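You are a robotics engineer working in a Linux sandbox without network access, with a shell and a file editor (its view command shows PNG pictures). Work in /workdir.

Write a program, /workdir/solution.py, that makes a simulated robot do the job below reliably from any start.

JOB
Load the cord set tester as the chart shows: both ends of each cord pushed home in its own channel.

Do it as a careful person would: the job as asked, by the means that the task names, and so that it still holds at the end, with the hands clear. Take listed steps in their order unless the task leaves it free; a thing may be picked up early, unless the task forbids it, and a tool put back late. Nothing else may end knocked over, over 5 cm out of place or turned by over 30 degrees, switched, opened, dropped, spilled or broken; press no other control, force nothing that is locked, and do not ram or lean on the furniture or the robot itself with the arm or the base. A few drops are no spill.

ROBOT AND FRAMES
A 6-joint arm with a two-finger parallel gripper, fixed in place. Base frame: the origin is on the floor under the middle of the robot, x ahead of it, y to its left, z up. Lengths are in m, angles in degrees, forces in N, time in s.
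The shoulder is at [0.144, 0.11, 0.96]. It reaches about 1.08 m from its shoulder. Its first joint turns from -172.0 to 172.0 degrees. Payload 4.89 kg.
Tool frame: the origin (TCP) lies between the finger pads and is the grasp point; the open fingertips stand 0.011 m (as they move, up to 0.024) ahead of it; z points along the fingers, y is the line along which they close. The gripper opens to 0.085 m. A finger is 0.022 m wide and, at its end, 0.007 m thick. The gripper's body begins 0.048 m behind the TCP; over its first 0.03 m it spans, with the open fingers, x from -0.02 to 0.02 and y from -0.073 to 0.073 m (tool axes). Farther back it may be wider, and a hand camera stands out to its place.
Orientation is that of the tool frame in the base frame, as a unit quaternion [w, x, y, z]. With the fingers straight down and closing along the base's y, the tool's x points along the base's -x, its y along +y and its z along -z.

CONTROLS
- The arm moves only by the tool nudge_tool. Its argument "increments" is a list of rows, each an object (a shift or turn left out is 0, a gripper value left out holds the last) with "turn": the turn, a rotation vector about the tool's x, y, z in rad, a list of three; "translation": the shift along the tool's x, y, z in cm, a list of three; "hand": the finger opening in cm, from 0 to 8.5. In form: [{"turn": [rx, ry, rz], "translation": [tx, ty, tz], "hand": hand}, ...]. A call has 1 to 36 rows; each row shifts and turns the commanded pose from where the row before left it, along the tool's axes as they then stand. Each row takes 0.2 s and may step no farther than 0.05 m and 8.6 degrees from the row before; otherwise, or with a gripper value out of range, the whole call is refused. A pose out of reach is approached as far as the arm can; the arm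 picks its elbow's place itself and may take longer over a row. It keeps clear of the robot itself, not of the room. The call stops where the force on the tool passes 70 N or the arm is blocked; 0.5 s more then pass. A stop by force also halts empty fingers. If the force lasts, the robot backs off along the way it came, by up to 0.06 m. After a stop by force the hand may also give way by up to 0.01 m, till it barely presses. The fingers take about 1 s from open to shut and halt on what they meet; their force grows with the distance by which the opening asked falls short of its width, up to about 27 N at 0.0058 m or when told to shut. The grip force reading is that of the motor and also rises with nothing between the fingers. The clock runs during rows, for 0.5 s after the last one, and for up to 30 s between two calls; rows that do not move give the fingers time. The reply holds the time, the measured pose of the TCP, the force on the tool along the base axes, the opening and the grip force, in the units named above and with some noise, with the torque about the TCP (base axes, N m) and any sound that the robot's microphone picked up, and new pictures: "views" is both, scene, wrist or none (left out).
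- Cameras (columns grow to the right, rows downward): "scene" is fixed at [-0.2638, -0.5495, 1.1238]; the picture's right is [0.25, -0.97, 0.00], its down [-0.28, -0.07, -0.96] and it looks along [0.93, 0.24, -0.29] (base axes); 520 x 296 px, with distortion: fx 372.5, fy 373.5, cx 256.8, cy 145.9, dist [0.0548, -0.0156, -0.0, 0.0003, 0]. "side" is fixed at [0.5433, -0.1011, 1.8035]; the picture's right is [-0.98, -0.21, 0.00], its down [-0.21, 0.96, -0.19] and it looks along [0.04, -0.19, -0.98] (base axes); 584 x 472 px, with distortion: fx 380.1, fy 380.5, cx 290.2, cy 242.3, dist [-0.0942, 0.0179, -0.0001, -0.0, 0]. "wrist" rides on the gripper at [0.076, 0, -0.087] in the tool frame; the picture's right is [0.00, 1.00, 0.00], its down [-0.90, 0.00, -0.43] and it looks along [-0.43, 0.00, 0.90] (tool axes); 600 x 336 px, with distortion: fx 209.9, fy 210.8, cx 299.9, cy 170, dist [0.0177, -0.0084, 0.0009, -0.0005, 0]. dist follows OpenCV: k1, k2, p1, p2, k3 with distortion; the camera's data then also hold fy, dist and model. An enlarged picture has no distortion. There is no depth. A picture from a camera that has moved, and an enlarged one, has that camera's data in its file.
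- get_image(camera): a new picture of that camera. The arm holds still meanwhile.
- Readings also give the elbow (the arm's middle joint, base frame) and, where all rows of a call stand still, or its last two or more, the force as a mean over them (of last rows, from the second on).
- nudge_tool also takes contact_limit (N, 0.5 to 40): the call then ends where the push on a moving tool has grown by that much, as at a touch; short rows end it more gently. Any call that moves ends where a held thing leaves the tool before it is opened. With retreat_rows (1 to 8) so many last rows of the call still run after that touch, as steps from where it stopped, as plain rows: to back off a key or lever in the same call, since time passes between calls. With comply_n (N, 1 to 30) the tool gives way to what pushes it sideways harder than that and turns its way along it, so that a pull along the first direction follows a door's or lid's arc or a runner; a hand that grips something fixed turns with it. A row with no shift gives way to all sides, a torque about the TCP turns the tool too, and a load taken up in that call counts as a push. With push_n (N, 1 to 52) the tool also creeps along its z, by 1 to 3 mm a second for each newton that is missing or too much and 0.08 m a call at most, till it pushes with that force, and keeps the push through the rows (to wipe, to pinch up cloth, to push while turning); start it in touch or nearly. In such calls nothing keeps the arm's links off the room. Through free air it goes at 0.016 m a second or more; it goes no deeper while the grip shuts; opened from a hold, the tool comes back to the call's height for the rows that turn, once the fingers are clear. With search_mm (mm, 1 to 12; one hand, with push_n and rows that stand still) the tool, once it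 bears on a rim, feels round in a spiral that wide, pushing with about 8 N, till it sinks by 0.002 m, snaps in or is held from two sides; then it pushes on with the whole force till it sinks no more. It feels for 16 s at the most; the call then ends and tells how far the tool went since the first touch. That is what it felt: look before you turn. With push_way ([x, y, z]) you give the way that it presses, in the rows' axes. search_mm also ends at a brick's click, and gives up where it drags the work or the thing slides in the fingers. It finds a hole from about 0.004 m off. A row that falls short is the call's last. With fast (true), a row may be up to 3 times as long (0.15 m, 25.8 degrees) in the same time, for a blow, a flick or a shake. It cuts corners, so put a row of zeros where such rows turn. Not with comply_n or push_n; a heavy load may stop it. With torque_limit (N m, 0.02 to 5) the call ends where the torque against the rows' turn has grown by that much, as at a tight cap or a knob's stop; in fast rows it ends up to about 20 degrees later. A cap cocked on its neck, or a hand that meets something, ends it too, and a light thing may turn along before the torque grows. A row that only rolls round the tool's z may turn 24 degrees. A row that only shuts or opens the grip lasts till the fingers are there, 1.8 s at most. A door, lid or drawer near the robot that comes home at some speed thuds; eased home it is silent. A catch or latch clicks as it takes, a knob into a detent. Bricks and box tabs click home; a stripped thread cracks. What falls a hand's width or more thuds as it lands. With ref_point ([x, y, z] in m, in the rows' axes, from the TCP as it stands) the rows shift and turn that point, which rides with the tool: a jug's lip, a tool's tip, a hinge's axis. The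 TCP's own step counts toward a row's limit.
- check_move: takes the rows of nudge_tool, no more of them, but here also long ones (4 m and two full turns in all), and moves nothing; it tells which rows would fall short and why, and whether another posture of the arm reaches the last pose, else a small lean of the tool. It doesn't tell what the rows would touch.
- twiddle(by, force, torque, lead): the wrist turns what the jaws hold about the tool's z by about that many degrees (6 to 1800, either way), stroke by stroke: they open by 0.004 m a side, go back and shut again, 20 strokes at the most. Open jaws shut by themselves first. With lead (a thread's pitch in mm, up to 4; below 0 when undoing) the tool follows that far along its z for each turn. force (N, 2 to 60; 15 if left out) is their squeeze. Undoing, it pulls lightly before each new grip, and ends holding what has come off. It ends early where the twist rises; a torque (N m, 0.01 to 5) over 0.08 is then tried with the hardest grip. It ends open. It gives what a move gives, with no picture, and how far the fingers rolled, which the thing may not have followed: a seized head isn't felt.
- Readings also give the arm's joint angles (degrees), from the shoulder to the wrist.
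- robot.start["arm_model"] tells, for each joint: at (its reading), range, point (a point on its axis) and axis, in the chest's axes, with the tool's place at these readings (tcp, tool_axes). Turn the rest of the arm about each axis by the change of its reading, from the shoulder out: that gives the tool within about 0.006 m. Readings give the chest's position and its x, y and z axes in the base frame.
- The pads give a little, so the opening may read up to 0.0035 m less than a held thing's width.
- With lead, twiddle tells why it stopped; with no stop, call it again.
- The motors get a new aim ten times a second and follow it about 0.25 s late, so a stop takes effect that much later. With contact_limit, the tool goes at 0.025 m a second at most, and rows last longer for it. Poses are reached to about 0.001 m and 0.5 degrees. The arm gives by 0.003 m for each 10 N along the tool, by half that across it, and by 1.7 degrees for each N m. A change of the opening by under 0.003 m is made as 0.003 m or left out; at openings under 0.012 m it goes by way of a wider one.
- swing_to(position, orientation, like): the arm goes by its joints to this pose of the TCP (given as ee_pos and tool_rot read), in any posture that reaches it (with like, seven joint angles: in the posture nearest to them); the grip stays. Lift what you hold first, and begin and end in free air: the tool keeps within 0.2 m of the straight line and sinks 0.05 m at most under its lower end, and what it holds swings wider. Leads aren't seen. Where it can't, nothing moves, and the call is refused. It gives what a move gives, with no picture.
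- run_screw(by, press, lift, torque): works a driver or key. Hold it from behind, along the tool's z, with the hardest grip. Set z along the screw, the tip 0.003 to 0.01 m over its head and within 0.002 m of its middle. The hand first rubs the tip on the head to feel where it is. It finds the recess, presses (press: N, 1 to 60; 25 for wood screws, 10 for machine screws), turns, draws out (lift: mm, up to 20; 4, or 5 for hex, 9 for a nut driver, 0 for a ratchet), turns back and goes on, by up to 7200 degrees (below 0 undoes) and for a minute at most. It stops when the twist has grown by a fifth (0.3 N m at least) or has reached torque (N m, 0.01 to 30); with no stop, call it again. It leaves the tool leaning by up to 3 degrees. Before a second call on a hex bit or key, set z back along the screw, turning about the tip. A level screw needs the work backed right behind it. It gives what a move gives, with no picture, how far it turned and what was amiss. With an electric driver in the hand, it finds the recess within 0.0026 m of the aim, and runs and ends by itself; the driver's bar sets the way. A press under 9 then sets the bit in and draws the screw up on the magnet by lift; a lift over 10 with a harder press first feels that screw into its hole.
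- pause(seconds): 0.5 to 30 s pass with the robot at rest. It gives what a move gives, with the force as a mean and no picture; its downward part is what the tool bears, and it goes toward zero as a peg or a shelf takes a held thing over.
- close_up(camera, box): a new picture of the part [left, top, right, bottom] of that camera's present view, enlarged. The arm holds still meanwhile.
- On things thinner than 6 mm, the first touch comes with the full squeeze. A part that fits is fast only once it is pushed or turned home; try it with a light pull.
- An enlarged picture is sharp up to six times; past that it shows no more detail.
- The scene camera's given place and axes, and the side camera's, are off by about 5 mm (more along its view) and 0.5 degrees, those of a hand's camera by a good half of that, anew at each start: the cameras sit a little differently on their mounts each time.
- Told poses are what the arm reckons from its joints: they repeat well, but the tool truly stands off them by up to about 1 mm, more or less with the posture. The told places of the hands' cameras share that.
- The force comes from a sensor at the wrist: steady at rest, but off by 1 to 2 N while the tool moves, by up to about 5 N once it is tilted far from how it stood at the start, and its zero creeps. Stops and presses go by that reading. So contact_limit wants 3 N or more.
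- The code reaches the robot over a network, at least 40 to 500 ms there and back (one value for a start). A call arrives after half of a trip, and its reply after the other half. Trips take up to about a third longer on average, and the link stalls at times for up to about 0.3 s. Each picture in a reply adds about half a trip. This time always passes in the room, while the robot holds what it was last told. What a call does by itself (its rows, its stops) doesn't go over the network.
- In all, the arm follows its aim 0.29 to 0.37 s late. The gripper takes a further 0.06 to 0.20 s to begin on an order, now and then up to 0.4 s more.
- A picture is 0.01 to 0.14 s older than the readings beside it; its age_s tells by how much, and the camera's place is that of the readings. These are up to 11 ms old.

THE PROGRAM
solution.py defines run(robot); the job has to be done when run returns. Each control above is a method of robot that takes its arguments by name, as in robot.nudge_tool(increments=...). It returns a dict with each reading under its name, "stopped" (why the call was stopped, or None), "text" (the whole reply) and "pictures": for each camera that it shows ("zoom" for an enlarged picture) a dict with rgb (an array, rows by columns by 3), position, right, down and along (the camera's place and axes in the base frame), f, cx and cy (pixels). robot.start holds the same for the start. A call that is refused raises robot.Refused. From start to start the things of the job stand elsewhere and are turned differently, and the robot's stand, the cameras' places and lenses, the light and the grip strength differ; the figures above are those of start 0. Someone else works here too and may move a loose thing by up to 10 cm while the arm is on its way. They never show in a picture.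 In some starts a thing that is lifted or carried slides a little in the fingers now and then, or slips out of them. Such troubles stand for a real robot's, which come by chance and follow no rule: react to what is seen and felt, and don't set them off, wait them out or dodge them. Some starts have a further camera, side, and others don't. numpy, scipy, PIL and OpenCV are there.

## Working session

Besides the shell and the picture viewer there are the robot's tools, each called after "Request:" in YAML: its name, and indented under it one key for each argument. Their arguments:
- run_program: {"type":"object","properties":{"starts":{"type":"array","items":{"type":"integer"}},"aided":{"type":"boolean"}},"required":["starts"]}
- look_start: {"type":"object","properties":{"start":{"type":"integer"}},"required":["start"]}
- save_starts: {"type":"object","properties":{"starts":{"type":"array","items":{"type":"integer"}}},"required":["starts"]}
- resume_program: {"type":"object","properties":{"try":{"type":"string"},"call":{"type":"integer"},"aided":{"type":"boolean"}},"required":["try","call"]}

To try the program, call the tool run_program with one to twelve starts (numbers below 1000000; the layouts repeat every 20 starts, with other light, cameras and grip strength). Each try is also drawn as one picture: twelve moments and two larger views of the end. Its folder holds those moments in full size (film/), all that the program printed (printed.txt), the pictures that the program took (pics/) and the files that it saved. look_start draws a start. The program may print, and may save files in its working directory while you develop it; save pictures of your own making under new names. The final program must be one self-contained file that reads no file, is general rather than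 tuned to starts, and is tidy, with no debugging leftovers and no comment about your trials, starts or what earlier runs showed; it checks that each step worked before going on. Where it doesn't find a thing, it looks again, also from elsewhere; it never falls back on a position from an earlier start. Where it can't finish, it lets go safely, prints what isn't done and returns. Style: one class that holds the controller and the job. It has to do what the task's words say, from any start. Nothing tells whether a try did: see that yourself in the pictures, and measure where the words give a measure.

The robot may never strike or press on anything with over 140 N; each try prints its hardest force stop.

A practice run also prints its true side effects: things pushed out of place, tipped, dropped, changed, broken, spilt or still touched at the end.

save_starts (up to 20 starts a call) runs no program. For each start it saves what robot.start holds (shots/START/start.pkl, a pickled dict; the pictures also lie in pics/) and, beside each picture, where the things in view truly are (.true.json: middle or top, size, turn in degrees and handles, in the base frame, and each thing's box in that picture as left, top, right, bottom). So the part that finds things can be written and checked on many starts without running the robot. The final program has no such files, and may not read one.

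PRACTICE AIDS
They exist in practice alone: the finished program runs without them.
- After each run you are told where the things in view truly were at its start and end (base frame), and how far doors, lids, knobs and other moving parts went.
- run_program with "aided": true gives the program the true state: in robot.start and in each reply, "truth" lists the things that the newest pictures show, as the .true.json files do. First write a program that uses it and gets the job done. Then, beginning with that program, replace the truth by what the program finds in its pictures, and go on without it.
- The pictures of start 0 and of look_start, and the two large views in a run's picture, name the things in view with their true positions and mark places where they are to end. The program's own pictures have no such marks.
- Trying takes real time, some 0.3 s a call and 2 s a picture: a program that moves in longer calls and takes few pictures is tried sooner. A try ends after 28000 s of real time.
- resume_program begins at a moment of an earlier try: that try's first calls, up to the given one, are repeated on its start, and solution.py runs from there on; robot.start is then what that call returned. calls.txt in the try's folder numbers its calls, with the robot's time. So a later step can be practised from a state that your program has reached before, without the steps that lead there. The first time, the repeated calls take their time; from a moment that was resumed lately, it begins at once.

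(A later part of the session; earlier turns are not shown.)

```bash
cd /workdir; sed -n 1,300p src/c_class.py
```

```text
class CordLoader:
    """Holds the arm's controller and the job."""

    def __init__(self, robot):
        self.robot = robot
        self.reply = robot.start
        self.origin = np.array([0, 0, TABLE_HEIGHT])
        self.turn = 0.0
        self.camera_error = np.zeros(6)
        self.adopt_pose()
        start = self.view_of(robot.start["pictures"]["wrist"], "wrist")
        self.table = None
        self.lanes = {}
        self.seated = {colour: set() for colour in COLOURS}
        self.parked = set()  # cords set aside since one was last laid in its lane
        self.lays = dict.fromkeys(COLOURS, 0)  # how often each was laid in its lane
        self.fumbles = dict.fromkeys(COLOURS, 0)  # how often in a row each could not be carried
        self.stretched = None  # the cord that the last step stretched out
        self.grip = None  # a held end's middle in the tool's axes
        self.level_lean = END_LEAN  # the tool's lean at which that end is level
        self.mount = (self.aim_axes.T @ (start.pos - self.aim_pos), self.aim_axes.T @ start.axes)

    # ---- readings

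    def tool_pose(self):
        w, x, y, z = self.reply["tool_rot"]
        to_work = rotation(-self.turn * UP)
        return to_work @ (self.reply["ee_pos"] - self.origin), to_work @ Rotation.from_quat([x, y, z, w]).as_matrix()

    def adopt_pose(self):
        """Take the pose that the tool has for the commanded one."""
        self.aim_pos, self.aim_axes = self.tool_pose()
        heading, roll, lean = Rotation.from_matrix(self.aim_axes @ tool_axes(0).T).as_euler("ZYX")
        arm = self.arm_posture(self.aim_pos, (heading, lean, roll))[1]
        self.angles = np.array([arm + wrap(heading - arm), lean, roll])

    def move_frame(self, origin, heading):
        """Put the working frame at a place given in the present one."""
        back = rotation(-heading * UP)
        self.origin = self.origin + rotation(self.turn * UP) @ origin
        self.turn += heading
        self.aim_pos, self.aim_axes = back @ (self.aim_pos - origin), back @ self.aim_axes
        self.angles = self.angles - [heading, 0, 0]

    # ---- pictures

    def view_of(self, picture, camera):
        focal = np.array([picture["f"], picture.get("fy", picture["f"])])
        centre = np.array([picture["cx"], picture["cy"]])
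        image = picture["rgb"]
        if "dist" in picture:
            lens = np.array([[focal[0], 0, centre[0]], [0, focal[1], centre[1]], [0, 0, 1]])
            maps = cv2.initUndistortRectifyMap(lens, np.asarray(picture["dist"], float), None, lens,
                                               image.shape[1::-1], cv2.CV_32FC1)
            image = cv2.remap(image, *maps, cv2.INTER_CUBIC, borderMode=cv2.BORDER_REPLICATE)
        to_work = rotation(-self.turn * UP)
        axes = Rotation.from_matrix(np.column_stack([picture["right"], picture["down"], picture["along"]]))
        view = SimpleNamespace(image=image.astype(np.float32), focal=focal, centre=centre,
                               pos=to_work @ (picture["position"] - self.origin), axes=to_work @ axes.as_matrix())
        return shifted_camera(view, self.camera_error) if camera == "wrist" else view

    def look(self):
        return self.view_of(self.robot.get_image(camera="wrist")["pictures"]["wrist"], "wrist")

    def look_close(self, point, width, lowest_row=None):
        """An enlarged wrist picture, `width` plain pixels wide, centred on a point if it can be."""
        plain = self.robot.start["pictures"]["wrist"]
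        rows, columns = plain["rgb"].shape[:2]
        pos, axes = self.tool_pose()
        camera = SimpleNamespace(pos=pos + axes @ self.mount[0], axes=axes @ self.mount[1],
                                 focal=plain["f"], centre=np.array([plain["cx"], plain["cy"]]))
        half = np.array([width, width * rows / columns]) / 2
        middle = project(shifted_camera(camera, self.camera_error), point)
        middle = np.clip(middle, half, [columns, lowest_row or rows] - half)
        box = [int(round(v)) for v in (*(middle - half), *(middle + half))]
        return self.view_of(self.robot.close_up(camera="wrist", box=box)["pictures"]["zoom"], "wrist")

    # ---- motion

    def arm_posture(self, pos, angles):
        """For a tool pose: how much reach the arm has to spare, and the heading in which it points."""
        model = self.robot.start["arm_model"]
        joint, axis = np.array(model["point"]), np.array(model["axis"])
        upper, fore = np.linalg.norm(joint[3] - joint[1]), np.linalg.norm(np.cross(joint[4] - joint[3], axis[3]))
        aside, wrist = (joint[6] - joint[0]) @ axis[1], abs((joint[6] - joint[5]) @ axis[5])
        hand = np.linalg.norm(joint[6] - model["tcp"]) + abs((joint[6] - joint[5]) @ axis[6])
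        base = rotation(-self.turn * UP) @ (self.robot.start["chest position"] + joint[0] - self.origin)
        fingers = tool_axes(*angles)[:, 2]
        to_wrist = pos - hand * fingers - base
        heading = heading_of(to_wrist) - np.arcsin(min(1, aside / np.hypot(*to_wrist[:2])))
        left = direction(heading + np.pi / 2)
        link = np.cross(fingers, left)
        stretch = np.linalg.norm(to_wrist - wrist * link / np.linalg.norm(link) - aside * left)
        return upper + fore - stretch, heading

    def reaches(self, pos, angles):
        return self.arm_posture(np.asarray(pos), angles)[0] > 0.012

    def rows_through(self, poses, hand=None):
        """One row for each pose (position, angles), continuing from the commanded pose."""
        rows = []
        for pos, angles in poses:
            shift = np.round(100 * self.aim_axes.T @ (pos - self.aim_pos), 2)
            spin = np.round(Rotation.from_matrix(self.aim_axes.T @ tool_axes(*angles)).as_rotvec(), 3)
            self.aim_pos = self.aim_pos + self.aim_axes @ shift / 100
            self.aim_axes = self.aim_axes @ rotation(spin)
            self.angles = np.array(angles)
            rows.append({"translation": shift.tolist(), "turn": spin.tolist()})
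            if hand is not None:
                rows[-1]["hand"] = round(100 * hand, 2)
        return rows

    def follow(self, poses, hand=None, pressing=False, **options):
        """Run through the poses. False if the arm was stopped on the way."""
        rows = self.rows_through(poses, hand)
        for first in range(0, len(rows), 36):
            self.reply = self.robot.nudge_tool(increments=rows[first:first + 36], **options)
            if self.reply["stopped"]:
                self.adopt_pose()
                return False
        if not pressing:
            pos, axes = self.tool_pose()
            trust = 1.0 if np.linalg.norm(pos - self.aim_pos) > 0.003 else 0.25
            self.aim_pos = self.aim_pos + trust * (pos - self.aim_pos)
            self.aim_axes = self.aim_axes @ rotation(trust * Rotation.from_matrix(self.aim_axes.T @ axes).as_rotvec())
        return True

    def line(self, start, end, step=0.04, eased=False):
        """Poses on the straight way between two poses, at most `step` apart."""
        (pos0, angles0), (pos1, angles1) = start, end
        shift, spin = np.subtract(pos1, pos0), np.subtract(angles1, angles0)
        count = max(np.linalg.norm(shift) / step, np.abs(spin).sum() / np.radians(7.5), 0.5)
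        count = int(np.ceil(count * (1.6 if eased else 1)))
        parts = np.arange(1, count + 1) / count
        if eased:
            parts = (1 - np.cos(np.pi * parts)) / 2
        return [(pos0 + t * shift, angles0 + t * spin) for t in parts]

    def go(self, pos, angles=None, step=0.04, eased=False, **options):
        target = (pos, self.angles if angles is None else angles)
        return self.follow(self.line((self.aim_pos, self.angles), target, step, eased), **options)

    def set_hand(self, opening):
        self.reply = self.robot.nudge_tool(increments=[{"hand": round(100 * opening, 2)}])
        return self.reply["opening"]

    def travel(self, pos, angles, hand=None):
        """Go to a pose by way of a height that clears the tester and the cords."""
        here = (self.aim_pos, self.angles)
        stops = [(np.array([*p[:2], max(p[2], TRAVEL_HEIGHT)]), a) for p, a in (here, (pos, angles))]
        if here[0][2] < TRAVEL_HEIGHT - 0.01:
            self.go(*stops[0])
        poses = self.line((self.aim_pos, self.angles), stops[1])
        if pos[2] < TRAVEL_HEIGHT:
            poses += self.line(stops[1], (pos, angles), 0.025)
        if not self.follow(poses, hand):
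            raise RuntimeError(f"the arm was stopped on its way: {self.reply['stopped']}")

    def travel_near(self, pos, angles, hand=None):
        """Travel to a viewpoint, drawn in toward the robot as far as its reach demands."""
        pos = np.array(pos, float)
        for _ in range(40):
            if self.reaches(pos, angles):
                break
            pos -= 0.01 * direction(self.arm_posture(pos, angles)[1])
        self.travel(pos, np.array(angles), hand)

    # ---- the tester

    def blue_table(self):
        """The middle of the blue table as the scene camera shows it, or else the place below the hand."""
        view = self.view_of(self.robot.start["pictures"]["scene"], "scene")
        grid = level_grid(np.arange(-1.3, 1.3, 0.01), np.arange(-1.3, 1.3, 0.01), 0.0)
        colour = np.nan_to_num(sample(view.image, project(view, grid)))
        blue = (colour[..., 2] > 1.45 * colour[..., 0]) & (colour[..., 2] > colour[..., 1])
        blue &= np.linalg.norm(grid, axis=2) < 1.2
        return grid[blue].mean(0) if blue.sum() > 300 else self.aim_pos * [1, 1, 0]

    def find_tester(self):
        """Look for the tester on the blue table and then to either side of it, and make its frame the working one."""
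        for swing in np.radians([0, 20, -20, 45, -45]):
            self.move_frame(rotation(-self.turn * UP) @ (TABLE_HEIGHT * UP - self.origin), -self.turn)
            target = rotation(swing * UP) @ self.blue_table()
            facing = self.angles[0] + wrap(heading_of(target) - self.angles[0])
            for _ in range(3):
                self.travel_near(target - 0.10 * direction(facing) + 0.38 * UP, (facing, np.radians(25), 0), WIDE_OPEN)
                score, target, facing = match_tester(self.look(), target, facing)
                if score > 0.75:
                    self.move_frame(target, facing)
                    if self.calibrate():
                        return
                    target, facing = np.zeros(3), 0.0
                if score < 0.45:
                    break
        raise RuntimeError("the tester was not found")

    def calibrate(self):
        """Fit the tester's exact place and the wrist camera's mounting error to views of the sockets."""
        sights = []
        for lane, heading, lean, height in ((2, 0, 25, 0.36), (0, 35, 25, 0.13), (1, -35, 30, 0.13), (2, 0, 8, 0.13),
                                            (2, 0, 38, 0.13), (3, 35, 30, 0.13), (4, -35, 25, 0.13), (3, 0, 15, 0.3)):
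            socket = np.array([LANES[lane], 0, SOCKET_HEIGHT])
            angles = np.radians([heading, lean, 0])
            self.travel_near([*(socket - (0.03 + height / 4) * direction(angles[0]))[:2], height], angles)
            outline = np.concatenate([socket_outline(LANES[lane], kind) for kind in SOCKET_MARKS], 1)
            sights.append((self.look_close(socket, 140 if height < 0.2 else 100), outline))
        error = fit_sights(sights)
        if error is not None:
            self.move_frame(error[:3], error[3])
            self.camera_error = self.camera_error + error[4:]
        return error is not None

    def consult_chart(self):
        """The lane of each cord, as the chart behind the tester shows."""
        for across, back, height, lean in ((0, 0.12, 0.28, 62), (0, 0.16, 0.33, 55), (0.12, 0.12, 0.3, 60),
                                           (-0.12, 0.12, 0.3, 60), (0, 0.08, 0.34, 52)):
            self.travel_near([across, -back, height], np.radians([0, lean, 0]))
            order = read_chart(self.look_close([across, 0.25, 0.16], 340, CLEAR_ROWS))
            if order:
                return dict(zip(order, LANES))
        raise RuntimeError("the chart could not be read")

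    # ---- the cords on the table

    def look_down(self, across, back=0.21, height=0.39, lean=0):
        """A map of the table from above a place in front of the tester."""
        self.travel_near([across, -back, height], np.radians([0, lean, 0]), WIDE_OPEN)
        return table_map(self.look_close([self.aim_pos[0], -back, 0], 348, CLEAR_ROWS))

    def ends_in_sight(self, maps, colour):
        """Pairs of a map and a place on the table where it seems to show an end, the most squarely seen first."""
        spots = [(seen, seen.grid[spot]) for seen in maps for spot in thick_spots(mask_of(seen, colour))]
        spots = [(seen, place) for seen, place in spots
                 if self.table.left < place[0] < self.table.right and place[1] > self.table.front - 0.015]
        return sorted(spots, key=lambda pair: abs(pair[1][0] - pair[0].view.pos[0]))

    def survey(self, colours):
        """By colour: the loose cords that can be followed from end to end, and a place where each shows an end."""
        sides = (-0.28, 0.0, 0.28) if self.aim_pos[0] < 0 else (0.28, 0.0, -0.28)
        maps = [self.look_down(across) for across in sides]
        self.table = self.table or table_edges(maps)
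        if not all(self.ends_in_sight(maps, colour) for colour in colours):
            maps += [self.look_down(across, back, 0.42) for across, back in ((0.4, 0.05), (0, 0.12), (-0.4, 0.05))]
        cords, places = {}, {}
        for colour in colours:
            spots = self.ends_in_sight(maps, colour)
            if not spots:
                continue
            places[colour] = spots[0][1]
            taken = {id(seen): seen for seen, _ in spots}.values()
            fresh = (self.look_down(np.clip(places[colour][0] + aside, -0.45, 0.5), back, 0.42)
                     for aside, back in ((0, 0.27), (0.1, 0.1), (-0.1, 0.33)))
            cord = next(filter(None, (trace_cord(seen, colour) for seen in itertools.chain(taken, fresh))), None)
            if cord:
                cords[colour] = cord
        return cords, places

    def next_move(self, cords):
        """Which cord to carry next and where along the tester to lay it down."""
        spans = {colour: taken_span(cord) for colour, cord in cords.items()}
        under = {colour: {other for other in cords if lies_under(cord, cords[other])} for colour, cord in cords.items()}
        filled = [self.lanes[colour] for colour in COLOURS if colour not in cords and self.seated[colour]]
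        places = [place for place in np.arange(self.table.left + 0.125, self.table.right - 0.075, 0.005)
                  if all(abs(place - lane) > PARKED_SPAN - 0.01 for lane in filled)
                  and self.reaches([place, -TOUCH_DOWN, CARRY_HEIGHT], (np.pi / 2, 0, 0))]
        for slack, order in itertools.product((0, 0.01, 0.025, 0.05, 1), (under, {})):
            for detours in range(4):
                moves = plan_moves(spans, order, self.lanes, places, detours, slack)
                if moves and (moves[0] in self.lanes.items() or moves[0][0] not in self.parked):
                    return moves[0]

    # ---- carrying a cord by the middle of its loop

    def lower_onto(self, pos, angles, opening):
        """Bring the open fingers down round something; False, with the hand raised, if they can't get there."""
        if not clears_tester(pos, angles[0]):
            return False
        self.travel(np.array([*pos[:2], TESTER_TOP + 0.025]), angles, opening)
        if self.go(pos, step=0.007, contact_limit=8) or self.aim_pos[2] < pos[2] + 0.002:
            return True
        self.rise()
        return False

    def rise(self):
        self.go(np.array([*self.aim_pos[:2], max(self.aim_pos[2] + 0.05, TRAVEL_HEIGHT)]), step=0.025)

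    def take_loop(self, cord, others):
        """Grip a cord near its middle. Gives the heading that puts the plug on the left, or None."""
        point, along = loop_hold(cord, others, 0.055 if self.fumbles[cord.colour] else 0.03)
        arm = self.arm_posture(point, (0, 0, 0))[1]
        heading, final = arm + wrap(heading_of(-along) - arm), np.pi / 2
        if abs(heading - arm) > np.radians(140):
            heading, final = arm + wrap(heading_of(along) - arm), -np.pi / 2
        angles = np.array([heading, 0, 0])
        self.travel(np.array([*point[:2], TRAVEL_HEIGHT]), angles, LOOP_OPENING)
        point = cord_nearby(self.look_close(point, 170, CLEAR_ROWS - 10), cord.colour, point, along)
        if point is None:
            return None
        sag = 0.012 if point[1] < self.table.front - 0.025 else 0.0
```

```bash
cd /workdir; sed -n 300,600p src/c_class.py; cat src/t_debug.py src/t_final.py; cat tmp/seq.py tmp/pk.py tmp/data.py
```

```text
        sag = 0.012 if point[1] < self.table.front - 0.025 else 0.0
        if not self.lower_onto(np.array([*point[:2], LOOP_GRIP_HEIGHT - sag]), angles, LOOP_OPENING):
            return None
        if 0.0015 < self.set_hand(0) < 0.0068:
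            return final
        self.let_go(LOOP_OPENING)
        return None

    def let_go(self, opening):
        self.set_hand(opening)
        self.rise()

    def carry(self, cord, place, others):
        """Hang a cord from its middle and lay it down at `place` with its ends toward the tester."""
        final = self.take_loop(cord, others)
        if final is None:
            return False
        start, angles = self.aim_pos.copy(), self.angles
        foot = np.mean([end.middle + 0.02 * direction(end.heading) for end in cord.ends.values()], 0)
        top = np.array([foot[0], min(foot[1], -TOUCH_DOWN), start[2] + HANG - 0.02])
        lift = [(pos, angles) for pos in swing_path(start, top, 14)]
        high = (np.array([*top[:2], CARRY_HEIGHT]), angles)
        over = (np.array([place, -0.13, CARRY_HEIGHT]), np.array([final, 0, 0]))
        touch = np.array([place, -TOUCH_DOWN, HANG + 0.006])
        down = [(pos, over[1]) for pos in swing_path(np.array([place, -TOUCH_DOWN - 0.205, 0.028]), touch, 14)[-2::-1]]
        down.append((np.array([place, -TOUCH_DOWN - 0.205, 0.028]), over[1]))
        held = (self.follow(lift + self.line(lift[-1], high, 0.025) + self.line(high, over, 0.03, eased=True))
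                and self.follow(self.line(over, (touch, over[1]), 0.02, eased=True))
                and self.follow(down))
        self.let_go(LOOP_OPENING)
        return held

    def stretch_out(self, colour, place):
        """Lift a muddled cord by an end that lies near `place`, and lay it out flat along the tester."""
        seen = self.look_down(place[0], -place[1], 0.19, 5)
        mask = mask_of(seen, colour)
        ends = [end for end in (find_end(seen, mask, kind) for kind in END_SIZE) if end]
        for opening, end in itertools.product((0.044, 0.062), sorted(ends, key=lambda end: end.middle[1])):
            angles = np.array([wrap(2 * end.heading) / 2, 0, 0])
            if self.lower_onto(np.array([*end.middle[:2], 0.028]), angles, opening):
                if 0.012 < self.set_hand(0) < 0.047:
                    break
                self.let_go(opening)
        else:
            return
        to_left = sum((other.middle - end.middle) @ direction(end.heading + np.pi / 2) for other in ends)
        way = np.copysign(1, to_left) * RIGHT  # the cord's own bend then bows it away from the tester
        reversed_by = end.heading - angles[0]
        level = np.array([wrap(heading_of(way) - reversed_by), 0, 0])
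        raised = level + [0, np.radians(40) * np.cos(reversed_by), 0]
        if self.reply["opening"] > 0.027:  # both ends are held, with the loop on edge between them: tip it over
            level[2] = -np.copysign(np.radians(55), level[0])
        middle = np.array([np.clip(place[0], -0.15, 0.15), -0.18, 0])
        touch, release = middle - 0.15 * way + LONG_HANG * UP, middle + 0.17 * way + 0.047 * UP
        stops = [(self.aim_pos, angles), (self.aim_pos + 0.27 * UP, [angles[0], *raised[1:]]),
                 (touch + 0.06 * UP, raised), (touch, raised)]
        lift = [pose for pair in zip(stops, stops[1:]) for pose in self.line(*pair, 0.025, eased=True)]
        down = zip([*swing_path(release, touch, 20)[-2::-1], release], np.linspace(raised, level, 20))
        self.follow([*lift, *down])
        self.set_hand(opening)
        self.go(self.aim_pos - 0.04 * self.aim_axes[:, 2], step=0.015)
        self.rise()

    # ---- plugging in

    def home(self, colour, kind):
        """Where the middle of an end's body is once it is pushed home."""
        return np.array([self.lanes[colour] + SOCKET_OFFSET[kind], -END_SIZE[kind][1] / 2, SOCKET_HEIGHT])

    def find_in_lane(self, colour):
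        """The next end to plug in, if the cord's loose ends lie fairly in front of their sockets; else None."""
        seen = self.look_down(self.lanes[colour], 0.115, 0.17, 9)
        mask = mask_of(seen, colour)
        for kind in self.seated[colour]:
            shadow = end_shadow(seen, kind, self.home(colour, kind), 0, seen.grid[0, 0], mask.shape)
            mask[cv2.dilate(shadow, disk(3)) > 0] = 0
        ends = [find_end(seen, mask, kind) for kind in ("connector", "plug") if kind not in self.seated[colour]]
        for end in ends:
            if not end or abs(end.heading) > np.radians(70) or abs(end.middle - self.home(colour, end.kind))[0] > 0.08:
                return None
        return ends[-1] if len(ends) == 1 or ends[0].middle[0] > ends[1].middle[0] + 0.02 else None

    def held_end(self):
        """Where the middle of the held end's body is, by the arm's reckoning."""
        pos, axes = self.tool_pose()
        return pos + axes @ self.grip

    def holding_at(self, middle):
        """The tool pose that has the held end level and square to the tester, with its middle at that place."""
        angles = np.array([0, self.level_lean, 0])
        return middle - tool_axes(*angles) @ self.grip, angles

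    def take_end(self, kind, middle, heading):
        """Grip an end by the sides of its body."""
        above = END_GRIP_HEIGHT - END_SIZE[kind][2] / 2
        pos = middle + above * UP - (0.001 + above * np.tan(END_LEAN)) * direction(heading)
        if not self.lower_onto(pos, np.array([heading, END_LEAN, 0]), END_OPENING):
            return False
        if abs(self.set_hand(0) - END_SIZE[kind][0]) > 0.0022:
            self.let_go(END_OPENING)
            return False
        pos, axes = self.tool_pose()
        self.grip, self.level_lean = axes.T @ (middle - pos) * [1, 0, 1], END_LEAN
        return True

    def gauge_grip(self, end):
        """See how the end just gripped sits in the fingers; False, with it let go, if that can't be made out."""
        fit = fit_lying_end(self.look_close(end.middle, 190), end.kind, self.held_end(), end.heading)
        if fit is None:
            self.let_go(END_OPENING)
            return False
        pos, axes = self.tool_pose()
        self.grip, self.level_lean = axes.T @ (fit[0] - pos), END_LEAN - fit[1]
        return True

    def bring_to_socket(self, colour, kind):
        ready = self.holding_at(self.home(colour, kind) - STAND_OFF * AHEAD)
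        lifted = (np.array([*self.aim_pos[:2], ready[0][2]]), self.angles)
        square = (np.array([ready[0][0], min(ready[0][1], lifted[0][1] + 0.02), ready[0][2]]), ready[1])
        return self.follow(self.line((self.aim_pos, self.angles), lifted, 0.011) + self.line(lifted, square, 0.015)
                           + self.line(square, ready, 0.015))

    def take_aim(self, colour, kind):
        """Where to push the held end to, from one picture of it and its socket. None if it has slipped."""
        home, held = self.home(colour, kind), self.held_end()
        view = self.look_close(held + 0.008 * AHEAD, 190)
        slip, socket = end_shift(view, kind, held, 45), socket_shift(view, self.lanes[colour], kind)
        if slip is None or np.linalg.norm(slip) > 0.0015:
            return None
        return home if socket is None else home + (socket - slip) * RIGHT

    def ease_off(self):
        """Stop pushing: command the pose that the tool has."""
        self.aim_pos, self.aim_axes = self.tool_pose()
        self.follow([(self.aim_pos, self.angles)])

    def push_home(self, colour, kind):
        """Ease the held end's pins into their socket and push it home. True once it is there."""
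        for aside, up in ((0, 0), (0, 0.0013), (0, -0.0013), (0.0012, 0), (-0.0012, 0)):
            aim = self.take_aim(colour, kind)
            if aim is None or not self.go(*self.holding_at(aim + [aside, -0.019, up]), step=0.005):
                return False
            entered = self.go(*self.holding_at(aim + [aside, -0.0105, up]), step=0.002, contact_limit=13, pressing=True)
            if entered and self.held_end()[1] > aim[1] - 0.0127:
                self.go(*self.holding_at(aim + [aside / 2, 0.007, up / 2]), step=0.002, contact_limit=28, pressing=True)
                snapped = "snap" in str(self.reply.get("heard"))
                all_the_way = self.held_end()[1] > aim[1] - 0.002
                self.ease_off()
                return snapped or all_the_way and self.seat_gap(colour, kind) < 0
            self.ease_off()
            self.go(*self.holding_at(aim - STAND_OFF * AHEAD), step=0.006)
        return False

    def put_back(self, colour, kind):
        """Draw the held end away from its socket and set it down on the table."""
        away = self.home(colour, kind) - 0.06 * AHEAD
        if self.reply["opening"] > 0.012 and self.go(*self.holding_at(away), step=0.005):
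            self.go(*self.holding_at(np.array([*away[:2], END_SIZE[kind][2] / 2 + 0.002])), step=0.007, contact_limit=6)
        self.let_go(END_OPENING)

    def seat_gap(self, colour, kind):
        """How far an end stands out of its socket; infinite if it isn't seen there."""
        home = self.home(colour, kind)
        shift = end_shift(self.look_close(home, 170), kind, home, 45)
        return np.inf if shift is None or abs(shift[0]) > 0.003 else -shift[1]

    def inspect(self, colour, kind):
        """Look at a socket from above, and if need be from in front, and note whether its end is home.

        Gives how far the end stands out.
        """
        gap = np.inf
        for back, lean in ((0.035, 0), (0.07, 20)):
            if gap > SEATED_GAP:
                self.travel_near(self.home(colour, kind) + [0, -back, 0.09], np.radians([0, lean, 0]), WIDE_OPEN)
                gap = min(gap, self.seat_gap(colour, kind))
        self.seated[colour] = self.seated[colour] - {kind} if gap > SEATED_GAP else self.seated[colour] | {kind}
        return gap

    def plug_end(self, colour, end):
        """Take an end, push it home and see that it stays there; else put it back. False if it couldn't be taken."""
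        if not (self.take_end(end.kind, end.middle, end.heading) and self.gauge_grip(end)):
            return False
        if self.bring_to_socket(colour, end.kind) and self.push_home(colour, end.kind):
            self.set_hand(END_OPENING)
            if self.seat_gap(colour, end.kind) < SEATED_GAP:
                self.seated[colour].add(end.kind)
            else:
                self.inspect(colour, end.kind)
            self.rise()
        else:
            self.put_back(colour, end.kind)
        return True

    def plug_in(self, colour):
        """Push both ends of a cord that lies in its lane home; if that fails, leave it loose to be laid anew."""
        misses = 0
        for _ in range(8):
            end = self.find_in_lane(colour)
            if end is None:
                break
            misses = 0 if self.plug_end(colour, end) else misses + 1
            if len(self.seated[colour]) == len(END_SIZE):
                return
            if misses == 2:
                break
        self.unplug(colour)

    def unplug(self, colour):
        """Draw out whichever ends of a cord are in their sockets, be it only part way."""
        for kind in END_SIZE:
            gap = self.inspect(colour, kind)
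            if gap < np.inf and self.take_end(kind, self.home(colour, kind) - max(gap, 0) * AHEAD, 0):
                self.put_back(colour, kind)
                self.inspect(colour, kind)

    # ---- the job

    def undone(self):
        return [f"{colour} {kind}" for colour in COLOURS for kind in END_SIZE if kind not in self.seated[colour]]

    def advance(self):
        """Take the job one step on: finish a cord that is half plugged in, or else move a loose one."""
        begun = [colour for colour in COLOURS if len(self.seated[colour]) == 1]
        if begun:
            self.plug_in(begun[0])
            return
        cords, places = self.survey([colour for colour in COLOURS if not self.seated[colour]])
        if not places:
            raise RuntimeError("no loose cord is to be seen on the table")
        muddled = [colour for colour in places if colour not in cords or self.fumbles[colour] > 1]
        if muddled and not (self.stretched and cords):
            self.stretched = min(muddled, key=lambda colour: colour == self.stretched)
            self.fumbles[self.stretched] = 0
            self.stretch_out(self.stretched, places[self.stretched])
        else:
            self.stretched = None
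            self.move_cord(*self.next_move(cords), cords)

    def move_cord(self, colour, place, cords):
        """Carry a cord to a place, and plug it in if that is its lane; one that is laid anew goes a little aside."""
        in_lane = place == self.lanes[colour]
        aside = (0, 0.025, -0.025)[self.lays[colour] % 3] if in_lane else 0
        if not self.carry(cords[colour], place + aside, [cord for cord in cords.values() if cord.colour != colour]):
            self.fumbles[colour] += 1
            return
        self.fumbles[colour] = 0
        self.parked.add(colour)
        if in_lane:
            self.parked.clear()
            self.lays[colour] += 1
            self.plug_in(colour)

    def work(self):
        if not self.lanes:
            self.find_tester()
            self.lanes = self.consult_chart()
        for _ in range(40):
            if not self.undone():
                for colour, kind in itertools.product(self.lanes, END_SIZE):
                    self.inspect(colour, kind)
                if not self.undone():
                    return
            self.advance()

    def stand_clear(self):
        """Set down whatever the hand holds, let go and raise the hand."""
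        self.adopt_pose()
        if self.lanes and self.reply["grasp_force"] > 10:
            self.go(np.array([self.aim_pos[0], -0.2, 0.045]), step=0.01, contact_limit=20)
        self.let_go(END_OPENING)
        self.rise()

    def load(self):
        """Do the job. After any trouble, let go and take it up again, twice at most; then tell what isn't done."""
        for _ in range(3):
            try:
                self.work()
                break
            except Exception as trouble:
                print(f"Interrupted: {trouble}")
            finally:
                self.stand_clear()
        print("Not plugged in: " + ", ".join(self.undone()) if self.undone() else "All cords are plugged in.")


import pickle as _pk, sys as _sys, time as _time, traceback as _tb
_LOG=[]; _OUT=[]
def _p(*a):
    _OUT.append(' '.join(str(x) for x in a))
def _instrument(j):
    np.set_printoptions(suppress=True,precision=1,linewidth=200)
    vo=j.view_of
    def view_of(picture,camera):
        v=vo(picture,camera); f=_sys._getframe(2); names=[]
        while f and len(names)<4: names.append(f.f_code.co_name); f=f.f_back
        d=dict(vars(v)); d['image']=cv2.imencode('.png',d['image'].astype(np.uint8))[1]
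        _LOG.append(dict(view=d,who=names,t=j.reply['t'],pose=j.tool_pose(),grip=None if j.grip is None else j.grip.copy(),ctx=dict(_CTX),opening=j.reply['opening']))
        return v
    j.view_of=view_of
    _CTX={}
    nt=j.robot.nudge_tool
    class Rb:
        def __getattr__(s,k): return getattr(rob,k)
        def nudge_tool(s,**k):
            r=nt(**k)
            if r['stopped'] or r.get('heard') or k.get('contact_limit',0)>10:
                _p('     t%.0f'%r['t'],'stop:',str(r['stopped'])[8:60],'heard:',r.get('heard'),'F',rotation(-j.turn*UP)@r['force'],'open',r['opening'],'y %.1f'%(j.held_end()[1]*1000 if 0 else ((lambda w,x,y,z:(rotation(-j.turn*UP)@(r['ee_pos']-j.origin+Rotation.from_quat([x,y,z,w]).as_matrix()@j.grip))[1]*1000+15)(*r['tool_rot']) if j.grip is not None else 0)))
            return r
    rob=j.robot; j.robot=Rb()
    def fmt(x):
        if isinstance(x,SimpleNamespace):
            if hasattr(x,'colour'): return x.colour
            if hasattr(x,'middle'): return '%s %s %.0f° s%.2f'%(x.kind,x.middle*1000,np.degrees(x.heading),x.score)
        if isinstance(x,dict): return list(x)
        if isinstance(x,(list,tuple)): return [fmt(y) for y in x]
        if isinstance(x,np.ndarray): return x*1000
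        if isinstance(x,float): return round(float(x),4)
        return x
    def spy(name):
        m=getattr(j,name)
        def w(*a,**k):
            if a and isinstance(a[0],str) and a[0] in COLOURS: _CTX['colour']=a[0]; _CTX['kind']=a[1] if len(a)>1 else None
            r=m(*a,**k); _p('t%.0f'%j.reply['t'],name,fmt(a[:2]) if name not in('next_move','survey','take_loop','shortfall') else '','->',fmt(r),'open %.1f'%(j.reply['opening']*1000) if name.startswith('take') else 'pitch %.1f grip %s'%(np.degrees(END_LEAN-j.level_lean),j.grip*1000) if name=='gauge_grip' else ''); return r
        setattr(j,name,w)
    for fn in ('end_shift','socket_shift'):
        def mk(fn,f=globals()[fn]):
            def w(*a):
                r=f(*a); _p('      ',fn,_sys._getframe(1).f_code.co_name,None if r is None else r[:2]*1000); return r
            return w
        globals()[fn]=mk(fn)
    for n in _SPY:
        if hasattr(j,n): spy(n)
_SPY='calibrate consult_chart survey next_move take_loop carry find_in_lane take_end push_home put_back unplug inspect stretch_out gauge_grip'.split()
def _hook(j): pass
def _guard(j):
    w=j.work
    def work():
        try: w()
        except Exception: _p(_tb.format_exc()); raise
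    j.work=work
def run(robot):
    j=CordLoader(robot); _instrument(j); _hook(j); _guard(j)
    try: j.load()
    except Exception: _p(_tb.format_exc()); print(_tb.format_exc()[-600:])
    _p('seated',j.seated,'table',j.table,'err',j.camera_error*1000,'origin',j.origin.round(4).tolist())
    open('log.txt','w').write('\n'.join(_OUT)+'\n')
    _pk.dump(dict(log=_LOG,origin=j.origin,turn=j.turn,err=j.camera_error),open('log.pkl','wb'))


def run(robot):
    CordLoader(robot).load()
"""seq.py prefix: the sequence of moves in short"""
import sys,glob,re
for d in sorted(glob.glob(f'/workdir/runs/{sys.argv[1]}*'),key=lambda d:int(d.split('start')[1])):
    out=[]
    for l in open(d+'/log.txt'):
        t=re.search(r'\bt(\d+)',l); t=t.group(1) if t else ''
        if 'next_move  ->' in l: m=re.search(r"\['(\w+)', (.*)\]",l); out.append(f'| {t}:'+m.group(1)[0]+m.group(2)[:5])
        elif 'DROP' in l: out.append('DROP')
        elif 'left the tool' in l: out.append(f'LOST{t}')
        elif 'stretch_out [' in l: out.append(f'| {t}:STRETCH-'+re.search(r"\['(\w)",l).group(1))
        elif 'take_loop' in l and '-> None' in l: out.append('noloop')
        elif 'find_in_lane' in l and '-> None' in l: out.append(f'nolane{t}')
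        elif 'take_end' in l and '-> False' in l: out.append(f'miss{t}')
        elif 'push_home' in l: out.append('+' if 'True' in l else f'fail{t}')
        elif l.startswith('t') and 'gauge_grip' in l:
            p=float(re.search(r'pitch (\S+)',l).group(1))
            if 'False' in l: out.append(f'nofit{t}')
            elif abs(p)>2: out.append(f'p{p:.0f}')
        elif 'unplug [' in l: out.append(f'unplug{t}')
        elif 'Error' in l or 'passed' in l or 'blocked' in l: out.append(l.strip()[:90])
    print(d.split('/')[-1],' '.join(out))
"""pk.py run:t[,t..] ...: pictures nearest to given times"""
from data import *
ims=[]
for a in sys.argv[1:]:
    r,ts=a.split(':'); o=log(r)
    for t in ts.split(','):
        e=min(o['log'],key=lambda e:abs(e['t']-float(t))); who=[w for w in e['who'] if w not in('w','look_close','<listcomp>','<genexpr>')]
        im=np.ascontiguousarray(e['v'].image.astype(np.uint8)[::-1,::-1]); cv2.putText(im,'%s %.0f %s'%(r.split('t')[-1],e['t'],who[0]),(3,14),0,0.5,(0,255,0),1); ims.append(im)
mont(ims,3)
import sys,pickle,glob,numpy as np,cv2
sys.path.insert(0,'/workdir')
from types import SimpleNamespace
def un(d):
    v=SimpleNamespace(**d); v.image=v.image.astype(np.float32); return v
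def load(s):
    f=sorted(glob.glob(f'/workdir/runs/0*_start{s}/out.pkl'))[-1]
    return pickle.load(open(f,'rb'))
def mont(ims,cols,name='/workdir/tmp/show.png'):
    h=max(i.shape[0] for i in ims); w=max(i.shape[1] for i in ims)
    W=np.zeros((h*((len(ims)+cols-1)//cols),w*cols,3),np.uint8)
    for k,i in enumerate(ims):
        i=np.clip(np.nan_to_num(i),0,255).astype(np.uint8)
        if i.ndim==2: i=np.dstack([i]*3)
        W[k//cols*h:k//cols*h+i.shape[0],k%cols*w:k%cols*w+i.shape[1]]=i
    cv2.imwrite(name,W[...,::-1])
import json
def pic(f):
    d=json.load(open(f[:-4]+'.json')); d['rgb']=cv2.imread(f)[...,::-1].copy(); return d
def log(run):
    o=pickle.load(open(glob.glob(f'/workdir/runs/{run}/log.pkl')[0],'rb'))
    for e in o['log']:
        d=dict(e['view']); d['image']=cv2.imdecode(d['image'],1); e['v']=un(d)
    return o
PAL=np.array([[255,255,255],[255,140,0],[0,0,0],[255,0,0],[255,255,0],[60,110,170],[70,140,100],[120,200,150],[128,128,128],[90,0,90]],np.uint8)
def mapof(v):
    import solution as S
    return S.table_map(v)
```

```bash
cd /workdir; python3 tmp/seq.py 023; ls runs/023*219*/; cat runs/023*219*/log.txt | cut -c1-170 | grep -v "_shift" | head -150
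```

```text
023_start202 | 38:o0.428 | 80:r0.125 + + | 171:y0.25 + + | 263:o-0.12 LOST297 | 310:o-0.12 + + | 396:w0.403 | 437:b0.0 + + | 527:w-0.25 + +
023_start209 | 39:b-0.49 | 82:y0.424 | 128:w-0.25 + + | 219:o-0.12 + + | 309:b0.0 + + | 405:r0.125 + + | 494:y0.25 + +
023_start211 | 34:b-0.44 | 74:r0.449 | 112:y0.25 + + | 203:w-0.25 + + | 284:o-0.12 nolane319 unplug325 | 333:o-0.12 noloop | 348:o-0.12 noloop | 396:o-0.12 + + | 485:b0.0 + + | 572:r0.125 + + nolane669 unplug706 | 714:w-0.25 + +
023_start212 | 39:o-0.43 | 86:w0.409 | 128:r0.125 + + | 215:y0.25 + + | 302:b0.0 + + | 386:w-0.25 + + | 480:o-0.12 + +
023_start213 | 37:w-0.44 | 82:b0.0 + + | 172:o-0.31 | 216:r0.125 + + | 301:y0.25 + + | 388:o-0.12 + + | 471:w-0.25 + +
023_start215 | 37:w0.433 | 91:b0.0 fail139 + + | 204:o-0.29 | 249:r0.125 + + | 343:y0.25 + + | 443:o-0.12 + + | 533:w-0.25 + +
023_start216 | 38:w-0.46 | 82:b0.0 fail129 + + | 191:o-0.29 | 234:r0.125 + + | 319:y0.25 + + | 407:o-0.12 fail457 + + | 518:w-0.25 + +
023_start217 | 36:w-0.43 | 80:o-0.05 | 122:r0.125 + + | 208:y0.25 + + | 296:o-0.12 + + | 379:b0.0 + + | 465:w-0.25 + +
023_start218 | 35:w0.443 | 80:b0.0 + + | 169:o-0.28 | 210:r0.125 + + | 293:y0.25 + + | 380:o-0.12 + + | 463:w-0.25 LOST492 | 503:w-0.25 + +
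023_start219 | 42:w-0.44 | 88:b0.0 noloop | 115:b0.0 + p-13 fail197 p14 fail227 nolane238 unplug264 | 274:o0.429 | 331:b0.0 + + | 442:r0.125 fail501 + + | 588:y0.25 + + | 700:w-0.25 + + raise RuntimeError("no loose cord is to be seen on the table") RuntimeError: no loose cord is to be seen on the table raise RuntimeError("no loose cord is to be seen on the table") RuntimeError: no loose cord is to be seen on the table | 849:o-0.12 nolane888 unplug897 | 908:o-0.12 + + t1002 stop: in row 5: the force on the tool passed its limit at  heard: None F [12.  -1.5  raise RuntimeError(f"the arm was stopped on its way: {self.reply['stopped']}") RuntimeError: the arm was stopped on its way: stopped in row 5: the force on the tool pass t1011 stop: in row 2: the force on the tool passed its limit at  heard: None F [ 21.6  -3.
023_start229 | 34:b-0.49 | 73:y0.423 | 116:w-0.25 + + | 197:o-0.12 + + | 279:b0.0 + + | 368:r0.125 + + | 448:y0.25 + +
023_start231 | 40:b-0.44 | 84:r0.447 | 125:y0.25 + + | 222:o-0.12 + + | 316:w-0.25 + + | 406:b0.0 fail456 + + | 522:r0.125 + +
calls.txt
film
film.png
log.pkl
log.txt
pics
printed.txt
solution.py
t27 calibrate [] -> True 
t32 consult_chart [] -> ['white', 'orange', 'black', 'red', 'yellow'] 
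t42 survey  -> [['white', 'orange', 'black', 'red', 'yellow'], ['white', 'orange', 'black', 'red', 'yellow']] 
t42 next_move  -> ['white', -0.4409] 
t59 take_loop  -> 1.5708 open 4.3
t79 carry ['white', -0.4409] -> True 
t88 survey  -> [['white', 'orange', 'black', 'red', 'yellow'], ['white', 'orange', 'black', 'red', 'yellow']] 
t88 next_move  -> ['black', 0.0] 
     t104 stop: in row 11: the force on the tool changed by as much  heard: None F [0.4 0.  2.5] open 0.0245 y 0.0
t106 take_loop  -> None open 24.5
t106 carry ['black', 0.0] -> False 
t115 survey  -> [['white', 'orange', 'black', 'red', 'yellow'], ['white', 'orange', 'black', 'red', 'yellow']] 
t115 next_move  -> ['black', 0.0] 
t133 take_loop  -> -1.5708 open 3.6
t151 carry ['black', 0.0] -> True 
t155 find_in_lane ['black'] -> plug [-17.6 -78.1   9. ] 2° s0.87 
t163 take_end ['plug', array([-17.6, -78.1,   9. ])] -> True open 24.1
t163 gauge_grip ['plug [-17.6 -78.1   9. ] 2° s0.87'] -> True pitch 0.0 grip [-1.8 -0.2 18.3]
     t171 stop:  heard: None F [ 0.8 -1.1 -0.6] open 0.0241 y -11.1
     t174 stop:  heard: snap F [ -0.3 -17.4   2.2] open 0.0241 y 1.6
t175 push_home ['black', 'plug'] -> True 
t181 find_in_lane ['black'] -> connector [  76.5 -130.4    8. ] -14° s0.81 
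t193 take_end ['connector', array([  76.5, -130.4,    8. ])] -> True open 22.3
t193 gauge_grip ['connector [  76.5 -130.4    8. ] -14° s0.81'] -> True pitch -13.0 grip [-6.7  0.6 21.1]
t197 push_home ['black', 'connector'] -> False 
     t202 stop: in row 5: the force on the tool changed by as much a heard: None F [ 1.1 -1.4  1.3] open 0.0212 y -60.8
t206 put_back ['black', 'connector'] -> None 
t208 find_in_lane ['black'] -> connector [ 33.  -77.2   8. ] -14° s0.75 
t216 take_end ['connector', array([ 33. , -77.2,   8. ])] -> True open 20.9
t216 gauge_grip ['connector [ 33.  -77.2   8. ] -14° s0.75'] -> True pitch 14.0 grip [-1.6  0.1 16.7]
     t223 stop:  heard: None F [ 0.1 -0.6 -0.9] open 0.0209 y -10.5
     t226 stop: in row 7: the force on the tool changed by as much a heard: None F [ 0.1 -0.1 -1.1] open 0.0209 y -8.0
t227 push_home ['black', 'connector'] -> False 
t236 put_back ['black', 'connector'] -> None 
t238 find_in_lane ['black'] -> None 
t240 inspect ['black', 'plug'] -> -0.0009 
t247 take_end ['plug', array([-28., -15.,  40.])] -> True open 24.1
     t250 stop:  heard: pop F [0.6 0.6 0.7] open 0.0241 y -59.8
t256 put_back ['black', 'plug'] -> None 
t260 inspect ['black', 'plug'] -> inf 
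t264 inspect ['black', 'connector'] -> inf 
t264 unplug ['black'] -> None 
t274 survey  -> [['white', 'orange', 'black', 'red', 'yellow'], ['white', 'orange', 'black', 'red', 'yellow']] 
t274 next_move  -> ['orange', 0.4291] 
t290 take_loop  -> 1.5708 open 4.0
t308 carry ['orange', 0.4291] -> True 
t331 survey  -> [['white', 'black', 'red', 'yellow'], ['white', 'black', 'red', 'yellow']] 
t331 next_move  -> ['black', 0.0] 
t346 take_loop  -> 1.5708 open 4.3
t361 carry ['black', 0.025] -> True 
t365 find_in_lane ['black'] -> plug [-16.3 -97.1   9. ] 8° s0.87 
t373 take_end ['plug', array([-16.3, -97.1,   9. ])] -> True open 24.1
t373 gauge_grip ['plug [-16.3 -97.1   9. ] 8° s0.87'] -> True pitch 0.0 grip [-0.8  0.1 19. ]
     t381 stop:  heard: None F [ 0.9 -1.8 -0.7] open 0.0241 y -11.1
     t384 stop:  heard: snap F [ -1.1 -18.6   2. ] open 0.0241 y 1.5
t385 push_home ['black', 'plug'] -> True 
t392 find_in_lane ['black'] -> connector [ 73.4 -94.1   8. ] -22° s0.85 
t400 take_end ['connector', array([ 73.4, -94.1,   8. ])] -> True open 20.9
t400 gauge_grip ['connector [ 73.4 -94.1   8. ] -22° s0.85'] -> True pitch 0.5 grip [-3.9  0.2 20.4]
     t408 stop:  heard: None F [ 0.3 -0.4 -0.8] open 0.0209 y -10.6
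     t411 stop:  heard: snap F [  0.1 -17.7   2.4] open 0.0209 y 1.8
t412 push_home ['black', 'connector'] -> True 
t442 survey  -> [['white', 'red', 'yellow'], ['white', 'red', 'yellow']] 
t442 next_move  -> ['red', 0.125] 
t460 take_loop  -> -1.5708 open 3.2
t476 carry ['red', 0.125] -> True 
t480 find_in_lane ['red'] -> plug [ 90.7 -95.7   9. ] 8° s0.89 
t489 take_end ['plug', array([ 90.7, -95.7,   9. ])] -> True open 24.1
t489 gauge_grip ['plug [ 90.7 -95.7   9. ] 8° s0.89'] -> True pitch -0.5 grip [-2.  -0.2 18.8]
     t497 stop:  heard: None F [-0.5 -1.8 -0.7] open 0.0241 y -11.3
     t500 stop:  heard: None F [ -1.2 -26.7   4.1] open 0.0241 y -1.1
t501 push_home ['red', 'plug'] -> False 
     t507 stop: in row 5: the force on the tool changed by as much a heard: None F [ 0.8 -0.4  0.7] open 0.0241 y -60.4
t511 put_back ['red', 'plug'] -> None 
t512 find_in_lane ['red'] -> plug [ 96.2 -79.4   9. ] 0° s0.89 
t520 take_end ['plug', array([ 96.2, -79.4,   9. ])] -> True open 24.1
t520 gauge_grip ['plug [ 96.2 -79.4   9. ] 0° s0.89'] -> True pitch 1.0 grip [-2.1  0.2 18.1]
     t528 stop:  heard: None F [ 1.6 -2.3  1.4] open 0.0241 y -11.2
     t530 stop:  heard: snap F [  1.3 -17.1   3.4] open 0.0241 y 1.6
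t532 push_home ['red', 'plug'] -> True 
t538 find_in_lane ['red'] -> connector [172.5 -92.5   8. ] -22° s0.90 
t547 take_end ['connector', array([172.5, -92.5,   8. ])] -> True open 21.2
t547 gauge_grip ['connector [172.5 -92.5   8. ] -22° s0.90'] -> True pitch 0.0 grip [-0.7  0.1 19.6]
     t555 stop:  heard: None F [-0.3  0.3  3.1] open 0.0209 y -11.0
     t558 stop:  heard: snap F [ -1.3 -16.8   5.7] open 0.0209 y 1.2
t559 push_home ['red', 'connector'] -> True 
t588 survey  -> [['white', 'yellow'], ['white', 'yellow']] 
t588 next_move  -> ['yellow', 0.25] 
t602 take_loop  -> 1.5708 open 4.0
t622 carry ['yellow', 0.25] -> True 
t626 find_in_lane ['yellow'] -> plug [212.9 -90.5   9. ] -2° s0.87 
t635 take_end ['plug', array([212.9, -90.5,   9. ])] -> True open 24.1
t635 gauge_grip ['plug [212.9 -90.5   9. ] -2° s0.87'] -> True pitch 0.0 grip [-1.2 -0.  19.3]
     t642 stop:  heard: None F [-0.2 -1.3 -1. ] open 0.0241 y -11.1
     t645 stop:  heard: snap F [ -2.1 -19.5   1.8] open 0.0241 y 1.5
t646 push_home ['yellow', 'plug'] -> True 
t653 find_in_lane ['yellow'] -> connector [301.9 -90.2   8. ] -26° s0.78 
t662 take_end ['connector', array([301.9, -90.2,   8. ])] -> True open 21.2
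t662 gauge_grip ['connector [301.9 -90.2   8. ] -26° s0.78'] -> True pitch 0.0 grip [-3.2 -0.4 20.1]
     t669 stop:  heard: None F [ 1.1 -0.6  0.5] open 0.0212 y -10.7
     t672 stop:  heard: snap F [  1.  -15.8   3.2] open 0.0209 y 1.8
t673 push_home ['yellow', 'connector'] -> True 
t700 survey  -> [['white'], ['white']] 
t700 next_move  -> ['white', -0.25] 
t713 take_loop  -> 1.5708 open 3.6
t730 carry ['white', -0.25] -> True 
t734 find_in_lane ['white'] -> plug [-290.1  -94.5    9. ] 8° s0.94 
t743 take_end ['plug', array([-290.1,  -94.5,    9. ])] -> True open 24.1
t743 gauge_grip ['plug [-290.1  -94.5    9. ] 8° s0.94'] -> True pitch 0.0 grip [-1.5 -0.1 18.6]
     t750 stop:  heard: None F [ 1.2 -1.6 -0.5] open 0.0241 y -11.2
     t753 stop:  heard: snap F [  1.3 -19.8   2.8] open 0.0241 y 1.2
t754 push_home ['white', 'plug'] -> True 
t760 find_in_lane ['white'] -> connector [-200.7  -90.7    8. ] -22° s0.93 
t769 take_end ['connector', array([-200.7,  -90.7,    8. ])] -> True open 21.2
t769 gauge_grip ['connector [-200.7  -90.7    8. ] -22° s0.93'] -> True pitch 1.0 grip [-1.6  0.1 19.4]
     t777 stop:  heard: None F [ 1.4 -2.4  2.3] open 0.0212 y -11.7
     t780 stop:  heard: snap F [  1.4 -19.9   5. ] open 0.0209 y 1.0
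t781 push_home ['white', 'connector'] -> True 
t805 survey  -> [[], []] 
Traceback (most recent call last):
  File "solution.py", line 1190, in work
    try: w()
         ~^^
  File "solution.py", line 1115, in work
    self.advance()
    ~~~~~~~~~~~~^^
  File "solution.py", line 1081, in advance
    raise RuntimeError("no loose cord is to be seen on the table")
RuntimeError: no loose cord is to be seen on the table

t830 survey  -> [[], []] 
Traceback (most recent call last):
  File "solution.py", line 1190, in work
    try: w()
         ~^^
  File "solution.py", line 1115, in work
    self.advance()
    ~~~~~~~~~~~~^^
  File "solution.py", line 1081, in advance
    raise RuntimeError("no loose cord is to be seen on the table")
RuntimeError: no loose cord is to be seen on the table

t849 survey  -> [['orange'], ['orange']] 
t849 next_move  -> ['orange', -0.125] 
t862 take_loop  -> 1.5708 open 4.0
t884 carry ['orange', -0.125] -> True 
t888 find_in_lane ['orange'] -> None 
t893 inspect ['orange', 'plug'] -> inf 
t897 inspect ['orange', 'connector'] -> inf 
t897 unplug ['orange'] -> None 
```

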